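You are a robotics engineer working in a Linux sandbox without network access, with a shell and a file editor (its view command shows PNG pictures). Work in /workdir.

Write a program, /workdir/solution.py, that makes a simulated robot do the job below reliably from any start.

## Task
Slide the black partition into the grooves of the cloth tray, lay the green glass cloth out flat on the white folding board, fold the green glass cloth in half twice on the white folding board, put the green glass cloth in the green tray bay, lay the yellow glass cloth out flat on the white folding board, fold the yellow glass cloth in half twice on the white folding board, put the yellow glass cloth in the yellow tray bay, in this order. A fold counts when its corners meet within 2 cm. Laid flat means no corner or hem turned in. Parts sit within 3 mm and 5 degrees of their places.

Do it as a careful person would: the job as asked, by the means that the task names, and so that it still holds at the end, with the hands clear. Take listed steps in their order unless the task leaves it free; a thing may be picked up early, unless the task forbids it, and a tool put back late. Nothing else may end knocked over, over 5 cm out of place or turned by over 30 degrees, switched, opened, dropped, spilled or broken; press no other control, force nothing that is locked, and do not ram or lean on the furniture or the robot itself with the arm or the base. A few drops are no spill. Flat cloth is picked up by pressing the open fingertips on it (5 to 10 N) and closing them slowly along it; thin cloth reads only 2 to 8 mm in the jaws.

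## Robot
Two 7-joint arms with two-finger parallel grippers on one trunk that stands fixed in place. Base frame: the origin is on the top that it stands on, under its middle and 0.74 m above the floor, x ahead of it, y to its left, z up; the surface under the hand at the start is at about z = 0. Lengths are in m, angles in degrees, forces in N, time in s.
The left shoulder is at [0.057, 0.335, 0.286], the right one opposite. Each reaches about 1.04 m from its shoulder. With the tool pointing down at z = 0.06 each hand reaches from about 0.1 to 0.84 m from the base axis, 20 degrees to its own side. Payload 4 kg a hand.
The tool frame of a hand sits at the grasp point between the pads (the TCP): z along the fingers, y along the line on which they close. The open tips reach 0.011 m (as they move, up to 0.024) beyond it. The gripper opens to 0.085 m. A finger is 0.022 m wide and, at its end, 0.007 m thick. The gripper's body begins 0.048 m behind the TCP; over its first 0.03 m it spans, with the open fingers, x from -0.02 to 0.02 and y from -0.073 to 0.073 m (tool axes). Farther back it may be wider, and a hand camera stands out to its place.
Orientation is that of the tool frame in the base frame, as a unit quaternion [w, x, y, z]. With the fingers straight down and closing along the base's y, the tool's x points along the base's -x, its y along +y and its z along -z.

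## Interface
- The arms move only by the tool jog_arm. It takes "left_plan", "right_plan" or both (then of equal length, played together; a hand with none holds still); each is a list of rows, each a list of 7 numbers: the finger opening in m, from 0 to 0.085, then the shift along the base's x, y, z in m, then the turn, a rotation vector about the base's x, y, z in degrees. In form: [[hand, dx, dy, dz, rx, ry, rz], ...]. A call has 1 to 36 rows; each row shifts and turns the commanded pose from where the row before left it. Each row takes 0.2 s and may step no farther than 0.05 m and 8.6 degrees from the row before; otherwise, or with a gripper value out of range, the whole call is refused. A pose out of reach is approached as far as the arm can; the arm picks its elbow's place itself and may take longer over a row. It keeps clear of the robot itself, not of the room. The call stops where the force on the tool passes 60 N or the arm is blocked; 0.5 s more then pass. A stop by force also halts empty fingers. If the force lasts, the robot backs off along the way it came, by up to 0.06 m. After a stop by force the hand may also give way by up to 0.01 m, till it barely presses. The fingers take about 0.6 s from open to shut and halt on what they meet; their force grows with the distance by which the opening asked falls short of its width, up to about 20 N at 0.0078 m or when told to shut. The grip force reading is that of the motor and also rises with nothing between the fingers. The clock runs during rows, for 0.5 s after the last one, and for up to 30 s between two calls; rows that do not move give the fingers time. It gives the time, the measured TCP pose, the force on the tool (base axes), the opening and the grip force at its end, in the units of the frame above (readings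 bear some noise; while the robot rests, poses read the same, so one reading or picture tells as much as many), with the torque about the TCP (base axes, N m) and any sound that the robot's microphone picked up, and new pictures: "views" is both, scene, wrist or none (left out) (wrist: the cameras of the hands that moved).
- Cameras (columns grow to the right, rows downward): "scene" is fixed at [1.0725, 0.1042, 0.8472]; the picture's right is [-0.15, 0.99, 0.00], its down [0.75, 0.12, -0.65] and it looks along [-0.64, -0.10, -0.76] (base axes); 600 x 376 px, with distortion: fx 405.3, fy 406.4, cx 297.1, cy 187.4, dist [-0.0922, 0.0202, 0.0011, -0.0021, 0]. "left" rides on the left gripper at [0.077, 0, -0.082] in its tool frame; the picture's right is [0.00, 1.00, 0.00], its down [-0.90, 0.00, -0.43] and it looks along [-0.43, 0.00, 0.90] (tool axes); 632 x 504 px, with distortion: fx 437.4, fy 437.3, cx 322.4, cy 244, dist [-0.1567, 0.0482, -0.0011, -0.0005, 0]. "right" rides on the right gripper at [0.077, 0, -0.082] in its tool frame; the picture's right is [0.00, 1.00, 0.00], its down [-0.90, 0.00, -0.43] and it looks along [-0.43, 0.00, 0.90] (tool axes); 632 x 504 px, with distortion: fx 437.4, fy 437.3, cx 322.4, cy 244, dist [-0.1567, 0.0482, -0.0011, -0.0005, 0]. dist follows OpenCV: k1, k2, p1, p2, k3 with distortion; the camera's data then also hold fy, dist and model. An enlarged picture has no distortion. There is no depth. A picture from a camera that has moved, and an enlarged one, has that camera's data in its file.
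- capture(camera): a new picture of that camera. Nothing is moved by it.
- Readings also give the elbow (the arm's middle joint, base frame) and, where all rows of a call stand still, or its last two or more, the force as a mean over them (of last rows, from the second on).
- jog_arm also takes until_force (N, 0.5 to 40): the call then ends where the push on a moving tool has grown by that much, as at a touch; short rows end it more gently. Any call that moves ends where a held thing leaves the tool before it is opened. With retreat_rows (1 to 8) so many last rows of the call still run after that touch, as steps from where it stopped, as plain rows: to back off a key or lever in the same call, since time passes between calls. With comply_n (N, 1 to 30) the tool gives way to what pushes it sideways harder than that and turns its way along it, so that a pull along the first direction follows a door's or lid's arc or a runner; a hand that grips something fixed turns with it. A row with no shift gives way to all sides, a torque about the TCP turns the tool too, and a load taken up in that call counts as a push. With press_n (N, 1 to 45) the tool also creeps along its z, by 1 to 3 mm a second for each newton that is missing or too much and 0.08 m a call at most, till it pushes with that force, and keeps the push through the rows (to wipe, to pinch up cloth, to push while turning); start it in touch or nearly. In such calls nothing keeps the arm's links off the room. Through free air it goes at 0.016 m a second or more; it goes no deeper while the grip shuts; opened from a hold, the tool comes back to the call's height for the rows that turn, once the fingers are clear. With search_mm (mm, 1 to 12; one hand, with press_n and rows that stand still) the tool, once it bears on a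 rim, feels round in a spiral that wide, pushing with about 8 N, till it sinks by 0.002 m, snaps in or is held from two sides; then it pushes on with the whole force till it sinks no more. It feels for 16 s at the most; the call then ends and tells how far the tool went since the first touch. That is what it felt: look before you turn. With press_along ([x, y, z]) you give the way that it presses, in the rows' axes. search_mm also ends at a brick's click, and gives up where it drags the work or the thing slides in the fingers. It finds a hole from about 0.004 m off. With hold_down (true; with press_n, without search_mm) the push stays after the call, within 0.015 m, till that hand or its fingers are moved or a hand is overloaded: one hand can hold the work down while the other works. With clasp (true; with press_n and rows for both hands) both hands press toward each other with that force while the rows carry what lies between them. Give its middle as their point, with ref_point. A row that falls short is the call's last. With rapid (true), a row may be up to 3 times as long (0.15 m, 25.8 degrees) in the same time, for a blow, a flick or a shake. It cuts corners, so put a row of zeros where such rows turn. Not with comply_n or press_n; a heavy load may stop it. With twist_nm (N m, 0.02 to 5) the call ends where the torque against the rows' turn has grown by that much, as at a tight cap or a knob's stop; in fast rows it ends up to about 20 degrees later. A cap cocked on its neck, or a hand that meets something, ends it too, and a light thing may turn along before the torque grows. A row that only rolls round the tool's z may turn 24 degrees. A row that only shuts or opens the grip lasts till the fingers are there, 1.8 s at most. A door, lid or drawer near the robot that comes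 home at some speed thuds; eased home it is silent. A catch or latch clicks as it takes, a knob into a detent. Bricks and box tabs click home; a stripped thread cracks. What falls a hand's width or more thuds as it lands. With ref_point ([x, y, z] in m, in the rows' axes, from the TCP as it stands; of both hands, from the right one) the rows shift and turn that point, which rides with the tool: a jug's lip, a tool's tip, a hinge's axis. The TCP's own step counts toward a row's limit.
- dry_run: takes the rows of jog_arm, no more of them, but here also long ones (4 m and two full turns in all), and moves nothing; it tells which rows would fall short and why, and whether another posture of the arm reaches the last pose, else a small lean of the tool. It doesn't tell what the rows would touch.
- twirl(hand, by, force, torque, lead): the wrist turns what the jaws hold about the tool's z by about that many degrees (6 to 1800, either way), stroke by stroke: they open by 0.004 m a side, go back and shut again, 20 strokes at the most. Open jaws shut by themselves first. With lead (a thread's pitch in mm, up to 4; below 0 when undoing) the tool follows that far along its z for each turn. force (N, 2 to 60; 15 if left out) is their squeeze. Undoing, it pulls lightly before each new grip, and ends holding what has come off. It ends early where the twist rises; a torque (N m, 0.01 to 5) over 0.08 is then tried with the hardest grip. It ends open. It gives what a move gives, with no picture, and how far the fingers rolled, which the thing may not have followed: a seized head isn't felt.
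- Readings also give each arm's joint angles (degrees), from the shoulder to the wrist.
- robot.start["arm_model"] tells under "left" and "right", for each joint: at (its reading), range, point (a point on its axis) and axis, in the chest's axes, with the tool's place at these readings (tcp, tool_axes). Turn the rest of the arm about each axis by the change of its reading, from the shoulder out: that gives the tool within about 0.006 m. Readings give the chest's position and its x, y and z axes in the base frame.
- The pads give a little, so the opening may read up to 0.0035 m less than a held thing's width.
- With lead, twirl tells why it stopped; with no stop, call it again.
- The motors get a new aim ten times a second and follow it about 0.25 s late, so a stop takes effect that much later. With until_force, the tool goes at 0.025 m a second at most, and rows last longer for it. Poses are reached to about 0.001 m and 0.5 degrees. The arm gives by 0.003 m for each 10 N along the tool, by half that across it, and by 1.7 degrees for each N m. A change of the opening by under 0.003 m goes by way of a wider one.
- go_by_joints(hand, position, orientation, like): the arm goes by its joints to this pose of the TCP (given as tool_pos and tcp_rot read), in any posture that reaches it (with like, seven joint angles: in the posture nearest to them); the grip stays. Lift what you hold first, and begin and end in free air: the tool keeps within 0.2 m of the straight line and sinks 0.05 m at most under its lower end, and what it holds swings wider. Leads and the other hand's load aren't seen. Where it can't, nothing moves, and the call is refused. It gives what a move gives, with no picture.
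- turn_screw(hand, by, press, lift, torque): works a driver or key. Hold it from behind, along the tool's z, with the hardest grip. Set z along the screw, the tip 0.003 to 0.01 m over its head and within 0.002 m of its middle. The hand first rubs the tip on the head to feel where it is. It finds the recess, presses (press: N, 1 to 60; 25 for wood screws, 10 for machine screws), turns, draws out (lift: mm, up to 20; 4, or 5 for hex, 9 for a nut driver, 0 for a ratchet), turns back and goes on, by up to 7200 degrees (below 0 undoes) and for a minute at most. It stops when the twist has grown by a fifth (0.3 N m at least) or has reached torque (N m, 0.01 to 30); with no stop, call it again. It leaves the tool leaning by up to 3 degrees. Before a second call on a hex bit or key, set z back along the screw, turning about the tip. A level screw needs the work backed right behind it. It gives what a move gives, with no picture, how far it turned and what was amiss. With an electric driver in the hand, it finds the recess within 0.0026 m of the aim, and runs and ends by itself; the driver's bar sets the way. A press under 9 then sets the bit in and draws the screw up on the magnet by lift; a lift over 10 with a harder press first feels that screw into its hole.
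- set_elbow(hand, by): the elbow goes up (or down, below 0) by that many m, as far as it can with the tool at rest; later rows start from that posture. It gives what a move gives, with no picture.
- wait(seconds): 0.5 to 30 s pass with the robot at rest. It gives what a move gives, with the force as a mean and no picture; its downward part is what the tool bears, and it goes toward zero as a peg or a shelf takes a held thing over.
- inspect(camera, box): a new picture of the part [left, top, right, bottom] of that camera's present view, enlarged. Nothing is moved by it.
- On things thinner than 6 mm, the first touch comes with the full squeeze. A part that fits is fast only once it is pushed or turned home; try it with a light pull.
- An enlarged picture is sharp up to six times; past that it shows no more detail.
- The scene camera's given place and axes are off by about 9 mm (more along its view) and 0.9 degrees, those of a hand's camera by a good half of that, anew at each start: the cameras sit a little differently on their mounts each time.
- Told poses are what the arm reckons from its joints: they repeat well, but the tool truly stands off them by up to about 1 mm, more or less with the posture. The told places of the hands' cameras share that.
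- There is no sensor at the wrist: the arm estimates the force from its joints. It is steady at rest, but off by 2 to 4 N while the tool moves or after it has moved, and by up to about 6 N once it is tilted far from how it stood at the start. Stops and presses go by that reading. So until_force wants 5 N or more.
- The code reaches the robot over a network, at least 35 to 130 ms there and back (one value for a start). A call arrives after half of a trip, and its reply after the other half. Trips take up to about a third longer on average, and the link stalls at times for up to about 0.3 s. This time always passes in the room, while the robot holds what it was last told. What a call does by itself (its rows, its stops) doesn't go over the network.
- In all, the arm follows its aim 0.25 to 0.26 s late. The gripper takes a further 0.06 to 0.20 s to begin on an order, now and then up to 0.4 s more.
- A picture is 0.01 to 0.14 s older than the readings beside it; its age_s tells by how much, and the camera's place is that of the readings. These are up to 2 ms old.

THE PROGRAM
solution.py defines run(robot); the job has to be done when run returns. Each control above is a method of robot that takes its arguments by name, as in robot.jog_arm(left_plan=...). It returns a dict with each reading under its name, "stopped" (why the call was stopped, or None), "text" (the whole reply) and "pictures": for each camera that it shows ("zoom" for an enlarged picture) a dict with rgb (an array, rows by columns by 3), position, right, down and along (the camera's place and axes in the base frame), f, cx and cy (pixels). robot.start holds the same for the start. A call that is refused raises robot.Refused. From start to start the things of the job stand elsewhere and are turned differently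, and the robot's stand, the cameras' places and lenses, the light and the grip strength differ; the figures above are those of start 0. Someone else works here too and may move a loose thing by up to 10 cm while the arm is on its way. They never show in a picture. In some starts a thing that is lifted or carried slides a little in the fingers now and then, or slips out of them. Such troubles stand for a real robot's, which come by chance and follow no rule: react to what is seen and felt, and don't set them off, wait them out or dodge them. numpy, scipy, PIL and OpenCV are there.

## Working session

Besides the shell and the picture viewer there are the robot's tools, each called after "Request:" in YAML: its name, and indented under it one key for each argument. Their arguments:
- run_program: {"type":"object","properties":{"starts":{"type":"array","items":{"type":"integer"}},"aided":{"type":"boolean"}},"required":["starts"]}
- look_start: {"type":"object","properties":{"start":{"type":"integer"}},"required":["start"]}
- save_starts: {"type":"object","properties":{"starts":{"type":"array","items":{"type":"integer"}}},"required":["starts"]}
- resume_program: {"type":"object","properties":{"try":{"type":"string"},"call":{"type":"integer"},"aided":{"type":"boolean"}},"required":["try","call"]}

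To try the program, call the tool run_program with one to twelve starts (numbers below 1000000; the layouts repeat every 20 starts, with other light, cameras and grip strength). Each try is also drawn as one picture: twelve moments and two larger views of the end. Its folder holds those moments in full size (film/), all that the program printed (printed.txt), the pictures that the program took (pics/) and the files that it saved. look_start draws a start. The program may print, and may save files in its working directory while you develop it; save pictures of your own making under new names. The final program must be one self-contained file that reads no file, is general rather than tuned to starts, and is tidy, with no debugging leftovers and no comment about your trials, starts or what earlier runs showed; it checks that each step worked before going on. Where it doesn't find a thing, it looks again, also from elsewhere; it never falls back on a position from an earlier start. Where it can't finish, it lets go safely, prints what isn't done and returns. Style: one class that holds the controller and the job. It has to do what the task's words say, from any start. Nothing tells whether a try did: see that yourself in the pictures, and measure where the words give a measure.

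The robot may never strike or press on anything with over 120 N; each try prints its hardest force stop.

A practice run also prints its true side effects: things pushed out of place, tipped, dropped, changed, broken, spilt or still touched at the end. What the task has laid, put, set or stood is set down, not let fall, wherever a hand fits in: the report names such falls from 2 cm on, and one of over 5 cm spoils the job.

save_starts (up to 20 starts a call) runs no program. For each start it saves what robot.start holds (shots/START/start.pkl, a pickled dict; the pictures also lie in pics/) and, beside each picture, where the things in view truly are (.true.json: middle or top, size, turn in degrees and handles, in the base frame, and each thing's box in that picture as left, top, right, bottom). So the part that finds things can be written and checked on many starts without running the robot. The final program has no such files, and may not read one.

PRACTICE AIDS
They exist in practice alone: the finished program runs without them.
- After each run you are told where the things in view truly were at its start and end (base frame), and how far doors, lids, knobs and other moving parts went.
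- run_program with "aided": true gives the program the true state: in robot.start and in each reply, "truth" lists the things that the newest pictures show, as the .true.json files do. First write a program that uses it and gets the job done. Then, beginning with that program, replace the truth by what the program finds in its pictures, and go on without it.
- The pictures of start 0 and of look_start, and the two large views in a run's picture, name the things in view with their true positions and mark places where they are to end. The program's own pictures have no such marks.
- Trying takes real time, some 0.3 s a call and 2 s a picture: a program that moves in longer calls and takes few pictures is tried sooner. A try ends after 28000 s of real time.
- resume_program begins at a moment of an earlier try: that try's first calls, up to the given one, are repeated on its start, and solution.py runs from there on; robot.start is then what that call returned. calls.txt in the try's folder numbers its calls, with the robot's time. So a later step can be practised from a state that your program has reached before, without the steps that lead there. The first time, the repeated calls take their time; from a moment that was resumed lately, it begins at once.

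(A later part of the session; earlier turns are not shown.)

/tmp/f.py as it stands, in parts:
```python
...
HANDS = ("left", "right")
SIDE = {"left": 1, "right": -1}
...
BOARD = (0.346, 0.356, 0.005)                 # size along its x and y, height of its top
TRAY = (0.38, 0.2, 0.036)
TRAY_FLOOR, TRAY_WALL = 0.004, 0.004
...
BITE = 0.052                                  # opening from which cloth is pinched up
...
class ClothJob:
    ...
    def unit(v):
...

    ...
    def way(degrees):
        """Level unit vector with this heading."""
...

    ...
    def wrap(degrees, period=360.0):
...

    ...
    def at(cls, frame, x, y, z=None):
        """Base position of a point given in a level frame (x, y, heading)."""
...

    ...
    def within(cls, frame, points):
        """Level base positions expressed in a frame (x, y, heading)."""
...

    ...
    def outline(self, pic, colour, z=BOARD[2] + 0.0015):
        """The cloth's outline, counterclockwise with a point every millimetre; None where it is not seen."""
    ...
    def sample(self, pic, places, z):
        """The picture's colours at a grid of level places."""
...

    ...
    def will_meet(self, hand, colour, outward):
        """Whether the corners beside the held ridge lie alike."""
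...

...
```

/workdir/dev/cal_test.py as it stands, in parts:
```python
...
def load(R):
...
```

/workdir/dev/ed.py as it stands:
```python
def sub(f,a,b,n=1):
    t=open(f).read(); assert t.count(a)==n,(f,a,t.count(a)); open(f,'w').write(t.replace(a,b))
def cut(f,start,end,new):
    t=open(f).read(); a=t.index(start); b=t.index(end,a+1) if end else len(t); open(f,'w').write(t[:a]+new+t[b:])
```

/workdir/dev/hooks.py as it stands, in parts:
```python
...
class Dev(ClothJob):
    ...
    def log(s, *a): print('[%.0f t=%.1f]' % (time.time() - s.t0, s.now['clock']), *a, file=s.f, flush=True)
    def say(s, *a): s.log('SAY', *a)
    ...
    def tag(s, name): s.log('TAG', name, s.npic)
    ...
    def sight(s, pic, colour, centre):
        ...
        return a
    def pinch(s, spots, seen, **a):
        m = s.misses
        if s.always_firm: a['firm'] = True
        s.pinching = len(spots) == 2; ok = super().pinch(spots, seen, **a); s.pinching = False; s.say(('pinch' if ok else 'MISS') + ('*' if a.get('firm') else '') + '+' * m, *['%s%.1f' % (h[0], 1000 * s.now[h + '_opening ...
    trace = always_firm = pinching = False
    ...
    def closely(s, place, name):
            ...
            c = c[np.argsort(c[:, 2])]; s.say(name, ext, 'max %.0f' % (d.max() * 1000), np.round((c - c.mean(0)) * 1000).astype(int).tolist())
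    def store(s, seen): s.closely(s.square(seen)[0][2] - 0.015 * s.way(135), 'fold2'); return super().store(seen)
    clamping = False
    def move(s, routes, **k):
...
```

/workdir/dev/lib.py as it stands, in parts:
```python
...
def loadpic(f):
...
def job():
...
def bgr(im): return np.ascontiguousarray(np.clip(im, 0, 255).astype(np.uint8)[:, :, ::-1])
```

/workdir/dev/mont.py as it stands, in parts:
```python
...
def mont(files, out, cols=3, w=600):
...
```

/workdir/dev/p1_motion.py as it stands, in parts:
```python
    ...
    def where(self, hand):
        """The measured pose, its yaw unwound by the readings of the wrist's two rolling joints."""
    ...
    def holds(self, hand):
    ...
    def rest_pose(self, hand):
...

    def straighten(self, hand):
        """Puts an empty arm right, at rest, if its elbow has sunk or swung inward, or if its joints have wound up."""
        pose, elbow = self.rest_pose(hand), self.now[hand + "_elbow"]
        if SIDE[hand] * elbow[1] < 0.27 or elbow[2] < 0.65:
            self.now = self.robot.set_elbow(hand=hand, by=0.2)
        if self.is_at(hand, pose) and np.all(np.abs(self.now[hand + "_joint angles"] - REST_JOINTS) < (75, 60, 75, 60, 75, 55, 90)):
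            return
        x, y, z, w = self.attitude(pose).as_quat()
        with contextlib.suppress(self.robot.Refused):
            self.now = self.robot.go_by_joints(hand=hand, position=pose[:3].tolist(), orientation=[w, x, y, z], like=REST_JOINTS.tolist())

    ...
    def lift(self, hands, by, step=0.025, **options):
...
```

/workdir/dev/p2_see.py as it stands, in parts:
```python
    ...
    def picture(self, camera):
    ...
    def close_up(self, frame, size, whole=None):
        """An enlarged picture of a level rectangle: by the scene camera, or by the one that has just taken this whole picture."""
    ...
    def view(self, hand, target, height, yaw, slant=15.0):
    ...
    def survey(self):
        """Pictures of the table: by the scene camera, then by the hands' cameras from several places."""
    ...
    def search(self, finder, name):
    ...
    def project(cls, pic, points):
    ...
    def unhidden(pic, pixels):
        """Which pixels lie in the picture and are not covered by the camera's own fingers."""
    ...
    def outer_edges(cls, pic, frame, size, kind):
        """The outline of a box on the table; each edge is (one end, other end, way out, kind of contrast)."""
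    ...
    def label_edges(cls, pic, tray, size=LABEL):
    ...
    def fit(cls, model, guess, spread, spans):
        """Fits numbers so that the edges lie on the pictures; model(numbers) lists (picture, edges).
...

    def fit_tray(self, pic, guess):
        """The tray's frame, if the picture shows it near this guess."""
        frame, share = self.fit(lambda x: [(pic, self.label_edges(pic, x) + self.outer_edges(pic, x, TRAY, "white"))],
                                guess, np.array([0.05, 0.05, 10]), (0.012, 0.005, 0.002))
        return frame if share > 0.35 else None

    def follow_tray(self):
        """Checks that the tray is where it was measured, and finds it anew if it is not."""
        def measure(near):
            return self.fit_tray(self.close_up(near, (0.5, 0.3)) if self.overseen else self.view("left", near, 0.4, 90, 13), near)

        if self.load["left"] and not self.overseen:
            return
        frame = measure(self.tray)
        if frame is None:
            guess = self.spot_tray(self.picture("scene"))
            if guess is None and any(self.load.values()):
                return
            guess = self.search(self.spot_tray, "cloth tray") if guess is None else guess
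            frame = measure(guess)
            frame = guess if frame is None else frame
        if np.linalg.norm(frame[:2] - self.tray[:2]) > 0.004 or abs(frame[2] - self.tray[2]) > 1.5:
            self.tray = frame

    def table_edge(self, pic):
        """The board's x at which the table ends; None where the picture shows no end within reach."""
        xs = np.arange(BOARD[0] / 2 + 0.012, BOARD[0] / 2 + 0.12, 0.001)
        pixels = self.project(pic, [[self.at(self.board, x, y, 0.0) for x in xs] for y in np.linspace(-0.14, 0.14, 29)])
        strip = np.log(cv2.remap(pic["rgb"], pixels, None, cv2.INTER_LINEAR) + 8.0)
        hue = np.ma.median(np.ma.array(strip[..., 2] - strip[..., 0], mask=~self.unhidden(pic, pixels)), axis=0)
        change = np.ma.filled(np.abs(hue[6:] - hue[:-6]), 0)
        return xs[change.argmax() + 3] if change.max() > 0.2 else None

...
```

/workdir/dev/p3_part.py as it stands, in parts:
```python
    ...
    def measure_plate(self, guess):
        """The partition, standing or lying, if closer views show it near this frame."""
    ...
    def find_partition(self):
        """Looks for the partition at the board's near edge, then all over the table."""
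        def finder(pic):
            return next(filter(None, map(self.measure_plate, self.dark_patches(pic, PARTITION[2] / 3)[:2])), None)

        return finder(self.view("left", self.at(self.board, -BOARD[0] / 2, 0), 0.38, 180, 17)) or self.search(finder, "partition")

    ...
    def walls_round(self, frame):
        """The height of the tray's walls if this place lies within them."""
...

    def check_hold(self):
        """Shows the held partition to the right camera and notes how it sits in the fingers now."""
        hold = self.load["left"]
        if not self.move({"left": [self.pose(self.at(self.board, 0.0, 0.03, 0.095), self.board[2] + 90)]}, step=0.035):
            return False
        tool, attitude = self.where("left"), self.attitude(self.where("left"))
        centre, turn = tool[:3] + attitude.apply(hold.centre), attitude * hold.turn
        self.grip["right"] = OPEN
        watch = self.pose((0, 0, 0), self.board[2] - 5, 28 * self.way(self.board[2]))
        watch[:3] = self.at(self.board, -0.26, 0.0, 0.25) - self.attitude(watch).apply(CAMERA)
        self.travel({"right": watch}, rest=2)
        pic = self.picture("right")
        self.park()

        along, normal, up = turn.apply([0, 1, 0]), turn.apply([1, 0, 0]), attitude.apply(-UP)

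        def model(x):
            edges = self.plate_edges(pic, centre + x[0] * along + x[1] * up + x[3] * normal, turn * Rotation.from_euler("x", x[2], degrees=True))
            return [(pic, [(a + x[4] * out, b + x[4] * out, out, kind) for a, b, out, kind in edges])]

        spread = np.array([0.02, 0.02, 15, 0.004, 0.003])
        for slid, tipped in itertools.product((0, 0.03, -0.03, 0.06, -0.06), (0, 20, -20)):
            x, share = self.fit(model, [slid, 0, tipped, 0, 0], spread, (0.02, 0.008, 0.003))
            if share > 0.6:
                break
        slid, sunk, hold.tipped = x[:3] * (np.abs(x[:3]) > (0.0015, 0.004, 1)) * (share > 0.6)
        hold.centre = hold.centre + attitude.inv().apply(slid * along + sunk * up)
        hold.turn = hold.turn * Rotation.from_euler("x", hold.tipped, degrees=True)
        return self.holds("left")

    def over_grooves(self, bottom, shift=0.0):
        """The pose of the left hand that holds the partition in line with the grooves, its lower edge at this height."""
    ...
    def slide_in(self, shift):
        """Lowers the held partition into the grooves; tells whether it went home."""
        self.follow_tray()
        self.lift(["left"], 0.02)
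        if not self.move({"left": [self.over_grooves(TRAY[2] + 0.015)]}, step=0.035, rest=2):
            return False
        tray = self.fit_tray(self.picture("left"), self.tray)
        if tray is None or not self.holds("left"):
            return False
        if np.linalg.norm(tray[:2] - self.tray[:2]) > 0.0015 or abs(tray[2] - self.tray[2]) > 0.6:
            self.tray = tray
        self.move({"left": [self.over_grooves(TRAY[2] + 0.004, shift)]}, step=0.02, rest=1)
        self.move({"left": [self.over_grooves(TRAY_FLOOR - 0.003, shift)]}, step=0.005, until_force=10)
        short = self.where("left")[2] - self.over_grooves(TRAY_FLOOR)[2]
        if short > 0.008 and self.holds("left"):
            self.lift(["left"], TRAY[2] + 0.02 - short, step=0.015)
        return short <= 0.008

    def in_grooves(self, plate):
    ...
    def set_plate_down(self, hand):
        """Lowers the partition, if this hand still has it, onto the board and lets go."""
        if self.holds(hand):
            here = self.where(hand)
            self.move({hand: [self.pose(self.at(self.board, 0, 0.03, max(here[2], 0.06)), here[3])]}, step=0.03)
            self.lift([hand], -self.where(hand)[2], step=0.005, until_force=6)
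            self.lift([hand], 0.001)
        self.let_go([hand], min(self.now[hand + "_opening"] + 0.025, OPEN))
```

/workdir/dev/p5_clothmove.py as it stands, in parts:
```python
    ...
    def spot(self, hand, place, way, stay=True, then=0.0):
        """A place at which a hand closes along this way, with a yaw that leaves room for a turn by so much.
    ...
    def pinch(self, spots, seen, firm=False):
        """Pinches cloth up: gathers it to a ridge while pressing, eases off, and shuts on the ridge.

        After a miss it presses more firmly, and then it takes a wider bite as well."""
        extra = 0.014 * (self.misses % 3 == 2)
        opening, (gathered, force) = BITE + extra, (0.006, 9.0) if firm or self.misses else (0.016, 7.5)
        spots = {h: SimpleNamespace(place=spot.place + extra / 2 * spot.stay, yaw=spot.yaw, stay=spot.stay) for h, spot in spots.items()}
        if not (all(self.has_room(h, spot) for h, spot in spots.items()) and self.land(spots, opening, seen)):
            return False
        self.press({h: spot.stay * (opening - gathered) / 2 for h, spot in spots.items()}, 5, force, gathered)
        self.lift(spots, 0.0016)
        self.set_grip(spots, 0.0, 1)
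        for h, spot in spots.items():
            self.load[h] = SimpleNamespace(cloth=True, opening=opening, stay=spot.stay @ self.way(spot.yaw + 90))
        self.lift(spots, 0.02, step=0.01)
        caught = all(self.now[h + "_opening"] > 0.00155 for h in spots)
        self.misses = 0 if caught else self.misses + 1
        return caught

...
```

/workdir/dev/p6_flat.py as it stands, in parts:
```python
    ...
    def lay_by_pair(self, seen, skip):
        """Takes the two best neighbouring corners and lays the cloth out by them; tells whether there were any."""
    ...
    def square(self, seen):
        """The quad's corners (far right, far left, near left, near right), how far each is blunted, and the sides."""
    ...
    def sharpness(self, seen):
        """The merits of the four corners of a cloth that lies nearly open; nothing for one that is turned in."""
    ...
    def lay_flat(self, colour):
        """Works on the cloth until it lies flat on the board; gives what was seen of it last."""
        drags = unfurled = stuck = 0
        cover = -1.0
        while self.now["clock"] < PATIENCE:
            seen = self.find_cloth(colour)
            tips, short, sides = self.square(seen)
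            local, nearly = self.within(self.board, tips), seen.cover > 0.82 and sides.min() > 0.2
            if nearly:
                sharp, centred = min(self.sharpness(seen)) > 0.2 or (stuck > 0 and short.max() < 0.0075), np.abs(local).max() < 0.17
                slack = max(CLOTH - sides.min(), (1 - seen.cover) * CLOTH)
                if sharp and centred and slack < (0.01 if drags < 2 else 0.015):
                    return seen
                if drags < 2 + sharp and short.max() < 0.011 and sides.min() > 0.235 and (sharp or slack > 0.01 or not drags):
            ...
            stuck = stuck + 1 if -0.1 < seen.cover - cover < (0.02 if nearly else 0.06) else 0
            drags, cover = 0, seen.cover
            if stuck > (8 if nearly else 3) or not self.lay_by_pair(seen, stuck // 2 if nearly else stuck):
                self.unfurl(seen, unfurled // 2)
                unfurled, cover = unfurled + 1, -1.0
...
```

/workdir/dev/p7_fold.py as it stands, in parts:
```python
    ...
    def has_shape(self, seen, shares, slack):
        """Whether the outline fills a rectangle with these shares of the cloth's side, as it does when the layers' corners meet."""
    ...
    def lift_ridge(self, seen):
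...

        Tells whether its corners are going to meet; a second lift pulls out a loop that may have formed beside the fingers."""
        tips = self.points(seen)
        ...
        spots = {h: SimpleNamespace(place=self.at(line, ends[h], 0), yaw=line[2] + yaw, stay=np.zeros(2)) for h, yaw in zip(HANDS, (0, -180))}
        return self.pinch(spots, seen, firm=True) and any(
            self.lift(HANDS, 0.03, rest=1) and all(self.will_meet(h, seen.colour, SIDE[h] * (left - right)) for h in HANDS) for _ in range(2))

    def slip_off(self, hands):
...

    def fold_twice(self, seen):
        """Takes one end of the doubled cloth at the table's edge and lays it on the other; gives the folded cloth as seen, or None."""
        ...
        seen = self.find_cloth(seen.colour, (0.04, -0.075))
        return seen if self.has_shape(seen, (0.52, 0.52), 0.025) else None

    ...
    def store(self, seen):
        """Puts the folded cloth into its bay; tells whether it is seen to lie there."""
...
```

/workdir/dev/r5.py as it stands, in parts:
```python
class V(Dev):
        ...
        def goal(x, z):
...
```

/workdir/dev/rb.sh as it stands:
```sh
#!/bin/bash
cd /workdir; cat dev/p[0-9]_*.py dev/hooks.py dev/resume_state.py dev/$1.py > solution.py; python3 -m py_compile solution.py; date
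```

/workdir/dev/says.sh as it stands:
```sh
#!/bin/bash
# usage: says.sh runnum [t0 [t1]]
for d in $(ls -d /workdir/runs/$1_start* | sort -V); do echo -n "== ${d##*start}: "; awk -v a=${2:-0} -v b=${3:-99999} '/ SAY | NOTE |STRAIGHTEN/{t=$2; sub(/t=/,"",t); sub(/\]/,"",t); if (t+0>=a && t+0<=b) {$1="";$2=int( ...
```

View /workdir/pics/m.png

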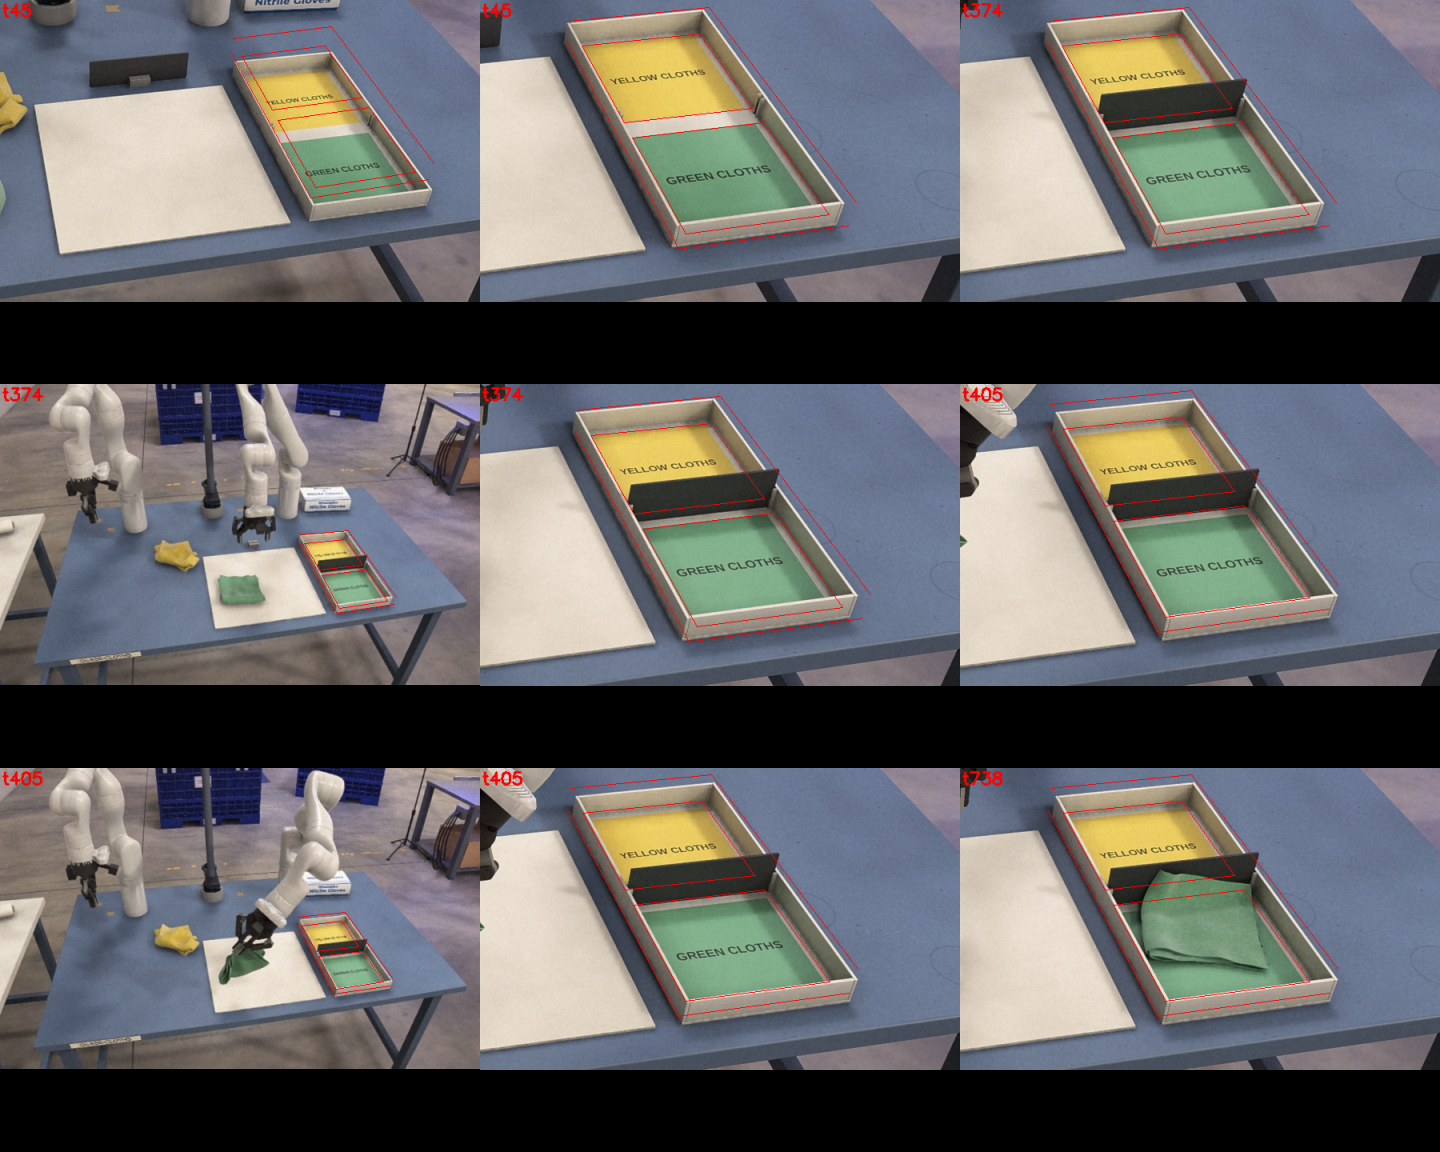

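```bash
cd /workdir/dev; cat > /tmp/x.py <<'E'
from ed import *
# tray
cut('p2_see.py', '    def fit_tray(', '    def table_edge(', '''    def fit_tray(self, pic, guess):
        """The tray's frame, if the picture clearly shows it near this guess."""
        frame, share = max((self.fit(lambda x: [(pic, self.label_edges(pic, x) + self.outer_edges(pic, x, TRAY, "white"))],
                                     guess, np.array([0.05, 0.05, 10]), (*wide, 0.012, 0.005, 0.002)) for wide in ((), (0.04,))),
                           key=lambda fit: fit[1])
        return frame if share > 0.58 else None

    def tray_moved(self, frame, shift, turn):
        """Whether this frame, if there is one, differs from the tray's known one by more than so much."""
        return frame is not None and (np.linalg.norm(frame[:2] - self.tray[:2]) > shift or abs(self.wrap(frame[2] - self.tray[2])) > turn)

    def follow_tray(self):
        """Checks that the tray is where it was measured, and finds it anew if it is not; a busy left hand leaves that to the scene camera."""
        def measure(near):
            return self.fit_tray(self.close_up(near, (0.5, 0.3)) if self.load["left"] else self.view("left", near, 0.4, 90, 13), near)

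        if self.load["left"] and not self.overseen:
            return
        frame = measure(self.tray)
        if frame is None:
            pictures = [self.picture("scene")] if self.load["left"] else self.survey()
            guess = next((found for found in map(self.spot_tray, pictures) if found is not None), None)
            if self.tray_moved(guess, 0.025, 6):
                frame = measure(guess)
                frame = guess if frame is None else frame
        if self.tray_moved(frame, 0.004, 1.5):
            self.tray = frame

''')
# elbow
sub('p1_motion.py', '''        pose, elbow = self.rest_pose(hand), self.now[hand + "_elbow"]
        if SIDE[hand] * elbow[1] < 0.27 or elbow[2] < 0.65:
            self.now = self.robot.set_elbow(hand=hand, by=0.2)
''', '''        self.raise_elbow(hand, 0.27, 0.65)
        pose = self.rest_pose(hand)
''')
sub('p1_motion.py', '    def straighten(self', '''    def raise_elbow(self, hand, aside, height):
        """Raises an elbow that is less far out to its own side or less high than this."""
        elbow = self.now[hand + "_elbow"]
        if SIDE[hand] * elbow[1] < aside or elbow[2] < height:
            self.now = self.robot.set_elbow(hand=hand, by=0.2)

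    def straighten(self''')
# partition
sub('p3_part.py', '''        """Looks for the partition at the board's near edge, then all over the table."""''', '''        """Looks for the partition at the board's near edge, then at the grooves, then all over the table."""''')
sub('p3_part.py', '''        return finder(self.view("left", self.at(self.board, -BOARD[0] / 2, 0), 0.38, 180, 17)) or self.search(finder, "partition")''',
 '''        return (finder(self.view("left", self.at(self.board, -BOARD[0] / 2, 0), 0.38, 180, 17)) or self.measure_plate(self.tray)
                or self.search(finder, "partition"))''')
sub('p3_part.py', '''    def check_hold(self):''', '''    def carry_plate(self, goal):
        """Takes the held partition to this pose; on the way to or from the tray it passes high enough to clear the walls even if it tips."""
        rise, over = self.where("left"), goal.copy()
        if max(self.within(self.board, pose)[1] for pose in (rise, over)) > 0.05:
            rise[2] = over[2] = 0.145
        return self.move({"left": [rise, over, goal]}, step=0.035, rest=2)

    def check_hold(self):''')
sub('p3_part.py', '''        if not self.move({"left": [self.pose(self.at(self.board, 0.0, 0.03, 0.095), self.board[2] + 90)]}, step=0.035):
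            return False
''', '''        if not self.carry_plate(self.pose(self.at(self.board, 0.0, 0.03, 0.095), self.board[2] + 90)):
            return False
        self.raise_elbow("left", 0.15, 0.0)
''')
sub('p3_part.py', '''        spread = np.array([0.02, 0.02, 15, 0.004, 0.003])
        for slid, tipped in itertools.product((0, 0.03, -0.03, 0.06, -0.06), (0, 20, -20)):
            x, share = self.fit(model, [slid, 0, tipped, 0, 0], spread, (0.02, 0.008, 0.003))
            if share > 0.6:
                break
''', '''        spread, (x, share) = np.array([0.02, 0.02, 15, 0.004, 0.003]), (np.zeros(5), 0.0)
        for slid, tipped in itertools.product((0, 0.03, -0.03, 0.06, -0.06), (0, 20, -20)):
            if share < 0.85:
                x, share = max((x, share), self.fit(model, [slid, 0, tipped, 0, 0], spread, (0.02, 0.008, 0.003)), key=lambda fit: fit[1])
''')
sub('p3_part.py', '''        self.lift(["left"], 0.02)
        if not self.move({"left": [self.over_grooves(TRAY[2] + 0.015)]}, step=0.035, rest=2):
''', '''        if not self.carry_plate(self.over_grooves(TRAY[2] + 0.015)):
''')
sub('p3_part.py', '''        if np.linalg.norm(tray[:2] - self.tray[:2]) > 0.0015 or abs(tray[2] - self.tray[2]) > 0.6:
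''', '''        if self.tray_moved(tray, 0.0015, 0.6):
''')
sub('p3_part.py', '''        short = self.where("left")[2] - self.over_grooves(TRAY_FLOOR)[2]
        if short > 0.008 and self.holds("left"):
            self.lift(["left"], TRAY[2] + 0.02 - short, step=0.015)
        return short <= 0.008
''', '''        short = self.where("left")[2] - self.over_grooves(TRAY_FLOOR)[2]
        if short > 0.008 and self.holds("left"):
            self.lift(["left"], TRAY[2] + 0.02 - short, step=0.015)
        return short <= 0.008
''')
sub('p3_part.py', '''            here = self.where(hand)
            self.move({hand: [self.pose(self.at(self.board, 0, 0.03, max(here[2], 0.06)), here[3])]}, step=0.03)
''', '''            here = self.where(hand)
            here[2] = max(here[2], 0.145 if self.walls_round(here) else 0.06)
            self.move({hand: [here, self.pose(self.at(self.board, 0, 0.03, here[2]), here[3])]}, step=0.03)
''')
# pinch
cut('p5_clothmove.py', '    def pinch(', '        spots = {h: SimpleNamespace(place=spot.place + extra', '''    def pinch(self, spots, seen):
        """Pinches cloth up: gathers it to a ridge while pressing, eases off, and shuts on the ridge.

        After two misses in a row it takes a wider bite."""
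        extra = 0.014 * (self.misses % 3 == 2)
        opening, gathered = BITE + extra, 0.006
''')
sub('p5_clothmove.py', '5, force, gathered)', '5, 9, gathered)')
sub('p7_fold.py', '''        Tells whether its corners are going to meet; a second lift pulls out a loop that may have formed beside the fingers."""''', '''        Tells whether its corners are going to meet."""''')
sub('p7_fold.py', '''        return self.pinch(spots, seen, firm=True) and any(
            self.lift(HANDS, 0.03, rest=1) and all(self.will_meet(h, seen.colour, SIDE[h] * (left - right)) for h in HANDS) for _ in range(2))
''', '''        return (self.pinch(spots, seen) and self.lift(HANDS, 0.03, rest=1)
                and all(self.will_meet(h, seen.colour, SIDE[h] * (left - right)) for h in HANDS))
''')
# stack check
sub('p7_fold.py', '''    def fold_twice(self''', '''    def is_stacked(self, seen):
        """Whether a close look at the folded cloth's open corner shows no hem or crease well inside its outline."""
        tips, steps = self.square(seen)[0], np.arange(0.016, 0.041, 0.0005)
        pic = self.view("left", tips[2] - 0.01, 0.22, 180, 10)
        patch = tips[2] + steps[:, None, None] * self.unit(tips[1] - tips[2]) + steps[:, None] * self.unit(tips[3] - tips[2])
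        light = cv2.GaussianBlur(np.log(self.sample(pic, patch, BOARD[2] + 0.004)[..., 1] + 5), (0, 0), 2)
        return np.percentile(np.hypot(*np.gradient(light)), 99) < 0.036

    def fold_twice(self''')
sub('p7_fold.py', 'if self.has_shape(seen, (0.52, 0.52), 0.025) else None', 'if self.has_shape(seen, (0.52, 0.52), 0.025) and self.is_stacked(seen) else None')
# flat
sub('p6_flat.py', 'drags = unfurled = stuck = 0', 'drags = unfurled = stuck = relaid = 0')
sub('p6_flat.py', '''                sharp, centred = min(self.sharpness(seen)) > 0.2 or (stuck > 0 and short.max() < 0.0075), np.abs(local).max() < 0.17
''', '''                creased = short.max() < np.interp(max(relaid, stuck > 0), (0, 1, 4), (0, 0.0075, 0.011))
                sharp, centred = min(self.sharpness(seen)) > 0.2 or creased, np.abs(local).max() < 0.17
''')
sub('p6_flat.py', '''            drags, cover = 0, seen.cover
            if stuck > (8 if nearly else 3) or not self.lay_by_pair(seen, stuck // 2 if nearly else stuck):
''', '''            drags, cover, relaid = 0, seen.cover, relaid + (seen.cover > 0.95)
            if stuck > (8 if nearly else 3) or not self.lay_by_pair(seen, max(stuck, relaid) // 2 if nearly else stuck):
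''')
sub('p6_flat.py', '''        """Works on the cloth until it lies flat on the board; gives what was seen of it last."""''', '''        """Works on the cloth until it lies flat on the board; gives what was seen of it last.

        A corner that stays a little blunt however the cloth is laid is taken to be creased, not turned in."""''')
sub('hooks.py', "        if s.always_firm: a['firm'] = True\n", "")
sub('hooks.py', "    def store(s, seen): s.closely(s.square(seen)[0][2] - 0.015 * s.way(135), 'fold2'); return super().store(seen)\n", "    def is_stacked(s, seen):\n        r = super().is_stacked(seen); s.tag('wholefold2'); s.say('stacked', r); return r\n")
E
PYTHONPATH=. python3 /tmp/x.py; cat lib.py | head -40
cat > /tmp/c5.py <<'E'
from lib import *
import glob
J = job()
for R in sorted(glob.glob('/workdir/runs/06[1-3]_start*')):
    gap = None; look = None; lines = open(R + '/log.txt').readlines(); hung = None
    for l in lines:
        if 'SAY fold2' in l: gap = int(l.split('max')[1].split()[0])
        if 'TAG look' in l: look = int(l.split()[-1])
        if 'TAG wholefold2' in l:
            p = loadpic(R + '/p%03d.pkl' % int(l.split()[-1])); q = loadpic(R + '/p%03d.pkl' % look); J.board, J.tray = p['board'], p['tray']
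            seen = min((s for s in (J.sight(q, c, J.board[:2]) for c in ('green', 'yellow')) if s), key=lambda s: np.linalg.norm(s.centre - J.at(J.board, 0.04, -0.075)))
            tips, steps = J.square(seen)[0], np.arange(0.016, 0.041, 0.0005)
            patch = tips[2] + steps[:, None, None] * J.unit(tips[1] - tips[2]) + steps[:, None] * J.unit(tips[3] - tips[2])
            light = cv2.GaussianBlur(np.log(J.sample(p, patch, BOARD[2] + 0.004)[..., 1] + 5), (0, 0), 2)
            print(R[-12:], gap, round(np.percentile(np.hypot(*np.gradient(light)), 99), 3), J.unhidden(p, J.project(p, np.concatenate([patch, patch[..., :1] * 0 + 0.009], -1))).mean())
        if 'SAY walls' in l:
            for k in (0, 1, 2):
                p = loadpic(R + '/p%03d.pkl' % (hung - k))
                if p['camera'] == 'left':
                    print('    tray share', round(J.fit(lambda x: [(p, J.label_edges(p, x) + J.outer_edges(p, x, TRAY, "white"))], p['tray'], np.array([0.05, 0.05, 10]), (0.012, 0.005, 0.002))[1], 2)); break
        if 'TAG hung' in l: hung = int(l.split()[-1])
R = '/workdir/runs/063_start415'
for f in sorted(glob.glob(R + '/p*.pkl'))[:60]:
    p = loadpic(f)
    if 96 < p['clock'] < 150 and p['tray'] is not None:
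        J.tray = p['tray']; x = J.fit_tray(p, p['tray']); print(f[-8:], p['camera'], int(p['clock']), None if x is None else np.round(x, 3), [t['centre'] for t in p['truth'] or [] if t['name'].startswith('cloth tray')])
E
PYTHONPATH=.:$PYTHONPATH python3 /tmp/c5.py
```

```text
import pickle, glob, json, sys, os
import numpy as np, cv2
sys.path.insert(0, '/workdir/dev')
from mont import mont
np.set_printoptions(precision=4, suppress=True, linewidth=220)
exec(''.join(open(f).read() for f in sorted(glob.glob('/workdir/dev/p[0-9]_*.py'))))
def loadpic(f):
    p = pickle.load(open(f, 'rb')); p['rgb'] = cv2.imdecode(p['rgb'], 1); return p
def truth0(R):
    s = int(R.rstrip('/').split('start')[1]) % 20
    return {t['name']: t for t in json.load(open(f'/workdir/shots/{s}/pics/000_scene.true.json'))['things']}
def job():
    class Rb: start = pickle.load(open('/workdir/shots/0/start.pkl', 'rb'))
    return ClothJob(Rb())
def bgr(im): return np.ascontiguousarray(np.clip(im, 0, 255).astype(np.uint8)[:, :, ::-1])
061_start130 14 0.013 1.0
    tray share 0.87
062_start314 7 0.013 1.0
    tray share 0.82
063_start404 11 0.016 1.0
    tray share 0.76
063_start404 27 0.079 1.0
    tray share 0.94
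063_start406 16 0.013 1.0
    tray share 0.82
063_start406 11 0.009 1.0
    tray share 0.93
063_start407 17 0.013 1.0
    tray share 0.81
063_start408 9 0.013 1.0
    tray share 0.62
063_start408 20 0.026 1.0
063_start409 12 0.018 1.0
    tray share 0.51
    tray share 0.49
    tray share 0.46
063_start409 13 0.012 1.0
    tray share 0.89
063_start410 16 0.011 1.0
    tray share 0.79
063_start410 13 0.012 1.0
    tray share 0.88
063_start412 8 0.011 1.0
    tray share 0.82
063_start412 8 0.011 1.0
    tray share 0.91
063_start416 10 0.013 1.0
    tray share 0.64
p028.pkl scene 97 [ 0.518  0.39  -0.105] [[0.518, 0.385, 0.018]]
p029.pkl right 107 None [[0.518, 0.385, 0.018]]
p030.pkl scene 112 [ 0.518  0.39  -0.128] [[0.518, 0.385, 0.018]]
p031.pkl left 115 [ 0.519  0.39  -0.324] [[0.518, 0.385, 0.018]]
p032.pkl left 118 None [[0.518, 0.385, 0.018]]
p033.pkl left 120 [ 0.518  0.388 -0.18 ] [[0.518, 0.385, 0.018]]
p034.pkl scene 123 None [[0.518, 0.385, 0.018]]
p035.pkl left 126 [ 0.518  0.393 -0.365] [[0.518, 0.385, 0.018]]
p036.pkl left 128 None [[0.518, 0.385, 0.018]]
p037.pkl left 132 None [[0.518, 0.385, 0.018]]
p038.pkl right 142 None [[0.518, 0.385, 0.018]]
p039.pkl scene 145 [ 0.518  0.39  -0.115] [[0.518, 0.385, 0.018]]
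p040.pkl left 149 None [[0.518, 0.385, 0.018]]
```

```bash
cd /workdir/dev; cat > /tmp/c6.py <<'E'
from lib import *
J = job(); ims=[]
R = '/workdir/runs/063_start415'
for n in (28, 35, 40, 36):
    p = loadpic(R + '/p%03d.pkl' % n); im = bgr(p['rgb']).copy()
    for wide in ((), (0.04,), (0.04, 0.025)):
        x, share = J.fit(lambda x: [(p, J.label_edges(p, x) + J.outer_edges(p, x, TRAY, "white"))], p['tray'], np.array([0.05, 0.05, 10]), (*wide, 0.012, 0.005, 0.002)); print(n, wide, x, round(share, 2))
        if wide == (0.04,):
            for a,b,_,_ in J.label_edges(p,x)+J.outer_edges(p,x,TRAY,'white'):
                cv2.polylines(im,[J.project(p,np.linspace(a,b,12)).astype(np.int32)],False,(0,0,255),1)
    ims.append(im)
print([t for t in p['truth'] if t['name'].startswith('cloth tray')])
mont(ims,'/workdir/pics/m.png',2,700)
E
PYTHONPATH=.:$PYTHONPATH python3 /tmp/c6.py
```

```text
28 () [ 0.5183  0.4202 -0.1614] 0.51
28 (0.04,) [ 0.5183  0.3905 -0.1052] 0.61
28 (0.04, 0.025) [ 0.5183  0.3847 -0.0518] 0.54
35 () [ 0.5184  0.4058 -0.2437] 0.59
35 (0.04,) [ 0.5184  0.3932 -0.3651] 0.8
35 (0.04, 0.025) [ 0.5183  0.3932 -0.3615] 0.8
40 () [ 0.5181  0.4264 -0.2077] 0.37
40 (0.04,) [ 0.5181  0.4263 -0.216 ] 0.37
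40 (0.04, 0.025) [ 0.518   0.417  -0.1926] 0.32
36 () [ 0.5198  0.4148 -0.2625] 0.25
36 (0.04,) [ 0.5183  0.3954 -6.7361] 0.4
36 (0.04, 0.025) [ 0.5183  0.3954 -6.676 ] 0.4
[{'name': 'cloth tray', 'centre': [0.518, 0.385, 0.018], 'size': [0.2, 0.38, 0.036], 'yaw': 90.0, 'tilt': 0, 'foot_top_z': [0.0, 0.036]}]
```

View /workdir/pics/m.png

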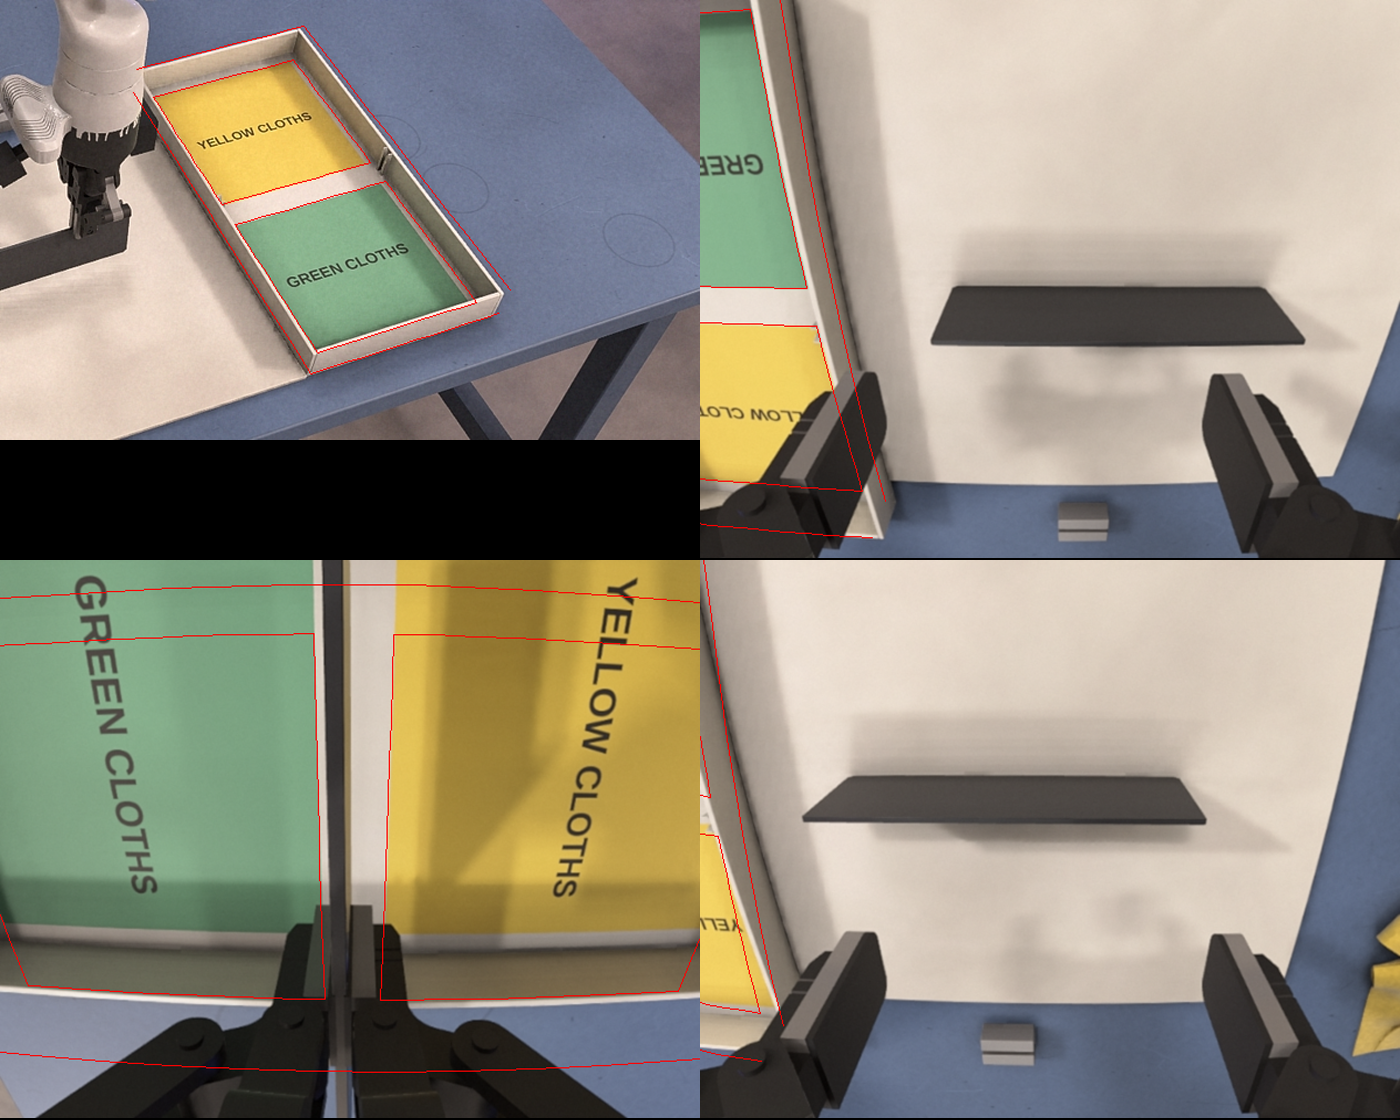

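```bash
cd /workdir/dev; cat > /tmp/x.py <<'E'
from ed import *
cut('p2_see.py', '        frame, share = max((self.fit(lambda x: [(pic, self.label_edges(pic, x)', '    def tray_moved(', '''        for spans in ((0.012, 0.005, 0.002), (0.04, 0.012, 0.005, 0.002)):
            frame, share = self.fit(lambda x: [(pic, self.label_edges(pic, x) + self.outer_edges(pic, x, TRAY, "white"))],
                                    guess, np.array([0.05, 0.05, 10]), spans)
            if share > 0.58:
                return frame
        return None

''')
sub('p2_see.py', 'if self.tray_moved(frame, 0.004, 1.5):', 'if self.tray_moved(frame, 0.008 if self.load["left"] else 0.004, 1.5):')
E
PYTHONPATH=. python3 /tmp/x.py; ./says.sh 063 200 960 | grep -E '== 41[13]' | sed 's/np.float64//g' | cut -c1-4200; python3 tags2.py 8 240 look 200 900 063_start413
```

```text
== 411:  218 STRAIGHTEN set r; 221 g 0.73/0.75; 237 pinch l2.7 r4.0; 237 lay 1; 255 g 0.63/0.65; 269 pinch l3.5; 282 tail d283 m0.24 a79 [24 51]; 305 pinch l2.5; 316 tail d287 m0.22 a71 [24 30]; 325 STRAIGHTEN set l; 328 low agreement 0.34; 328 MISS r52.0; 334 g 0.30/0.32; 347 pinch r4.0; 361 tail d286 m0.38 a97 [87 24]; 369 STRAIGHTEN go_ r; 381 pinch l2.5; 394 tail d258 m0.30 a98 [33 27]; 414 pinch l2.7; 426 tail d300 m0.25 a108 [66 30]; 437 g 0.41/0.44; 441 STRAIGHTEN set l; 455 pinch r4.5; 467 tail d217 m0.69 a93 [207 33]; 477 STRAIGHTEN set r; 487 pinch l3.2; 499 tail d293 m0.74 a86 [36 39]; 520 pinch l4.5; 532 NOJOIN [ -7 137]; 532 tail d308 m0.71 a80 [186 45]; 532 join [90 0]; 549 pinch r2.0; 568 apex? [(275, (0.7)), (7, (0.4)), (34, (0.2)), (184, (0.1))]; 577 g 0.40/0.41; 581 STRAIGHTEN set l; 590 pinch r2.5; 602 tail d314 m0.25 a108 [48 27]; 612 STRAIGHTEN set r; 626 pinch l3.2; 640 tail d308 m0.66 a82 [78 42]; 650 STRAIGHTEN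 set l; 660 pinch r2.7; 673 tail d299 m0.30 a76 [ 45 111]; 683 STRAIGHTEN set r; 688 g 0.47/0.49; 700 pinch r2.5; 710 join [ 4 -25]; 720 pinch l2.5; 720 lay -1; 740 g 0.86/0.87 [243 276 227 309] [35 5 0 6] [0. 1. 0.7 0.1] in [0, -3, -3, 1]; 752 pinch l2.5 r2.7; 752 lay 1; 770 g 0.83/0.85 [215 266 235 270] [11 1 0 3] [0. 0.7 0.7 1. ] in [-3, -2, -1, -1]; 783 pinch l2.0 r3.2; 783 lay -1; 803 g 0.75/0.77; 820 pinch l2.0 r4.7; 820 lay -1; 840 g 0.68/0.7; 851 pinch r2.0; 863 join [ 66 -95]; 877 pinch l4.7; 877 lay -1; 897 g 0.39/0.4; 909 pinch r4.0; 919 tail d211 m0.22 a67 [78 30]; 934 MISS l0.8; 943 g 0.39/0.42; 952 CAP;
== 413:  200 MISS r0.0; 210 STRAIGHTEN set r; 212 g 0.50/0.5; 224 MISS+ l3.6 r1.1; 233 g 0.46/0.45; 244 pinch++ l3.6; 254 tail d225 m0.41 a70 [54 57]; 270 pinch r3.2; 282 tail d284 m0.99 a90 [75 66]; 292 STRAIGHTEN go_ r; 303 pinch l2.9; 315 tail d307 m0.15 a67 [27 48]; 323 g 0.44/0.47; 333 pinch l2.5; 345 tail d297 m0.54 a77 [42 78]; 354 STRAIGHTEN set l; 363 pinch r6.8; 377 tail d313 m0.76 a86 [36 63]; 388 STRAIGHTEN set r; 397 pinch l9.7; 411 tail d293 m0.73 a83 [63 36]; 411 join [ 89 -21]; 422 pinch r2.5; 441 STRAIGHTEN set r; 444 apex? [(208, (0.6)), (64, (0.4)), (236, (0.4)), (292, (0.1))]; 444 join [167 -54]; 460 MISS r0.0; 464 NOTE ['right : row 8 (row 8: joint 4 at its end (1 is at the shoulder); short by 0.007 m and 0.0 degrees)']; 465 NOTE ['right : row 2 (row 2: joint 4 at its end (1 is at the shoulder); short by 0.021 m and 0.0 degrees)']; 470 g 0.49/0.53; 482 pinch+ l9.1; 495 tail d275 m0.25 a71 [21 30]; 503 STRAIGHTEN go_ l; 514 pinch r3.2; 527 tail d312 m0.76 a79 [129 144]; 527 join [ 90 -76]; 543 pinch l2.5; 560 STRAIGHTEN set l; 563 apex? [(293, (0.8)), (232, (0.7)), (12, (0.4))]; 563 join [117 75]; 579 pinch l2.9; 579 lay -1; 596 STRAIGHTEN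 set r; 598 g 0.39/0.42; 613 pinch r2.9; 625 tail d269 m0.88 a82 [135 120]; 625 join [ 67 -97]; 640 pinch l2.5; 657 STRAIGHTEN set l; 660 apex? [(202, (0.6)), (33, (0.2))]; 660 join [130 57]; 674 pinch l2.5; 674 lay -1; 691 g 0.47/0.5; 706 pinch l4.4; 718 tail d299 m0.33 a79 [ 21 108]; 718 join [ 91 -49]; 733 pinch r3.6; 750 apex? [(193, (0.8)), (264, (0.5)), (280, (0.3)), (266, (0.3)), (23, (0.2)), (61, (0.1))]; 750 join [ 95 -24]; 761 MISS r0.8; 772 g 0.35/0.36; 789 pinch+ l3.2; 800 tail d264 m0.43 a94 [33 57]; 810 STRAIGHTEN set l; 819 pinch r2.5; 831 tail d300 m0.00 a30 [12 24]; 852 pinch l2.9; 865 tail d334 m0.00 a134 [42 12]; 873 g 0.45/0.48; 883 pinch r3.6; 894 tail d273 m0.23 a111 [ 42 120]; 917 pinch l2.5; 931 tail d328 m0.43 a82 [111 27]; 931 join [111 -14]; 943 pinch r2.5;
```

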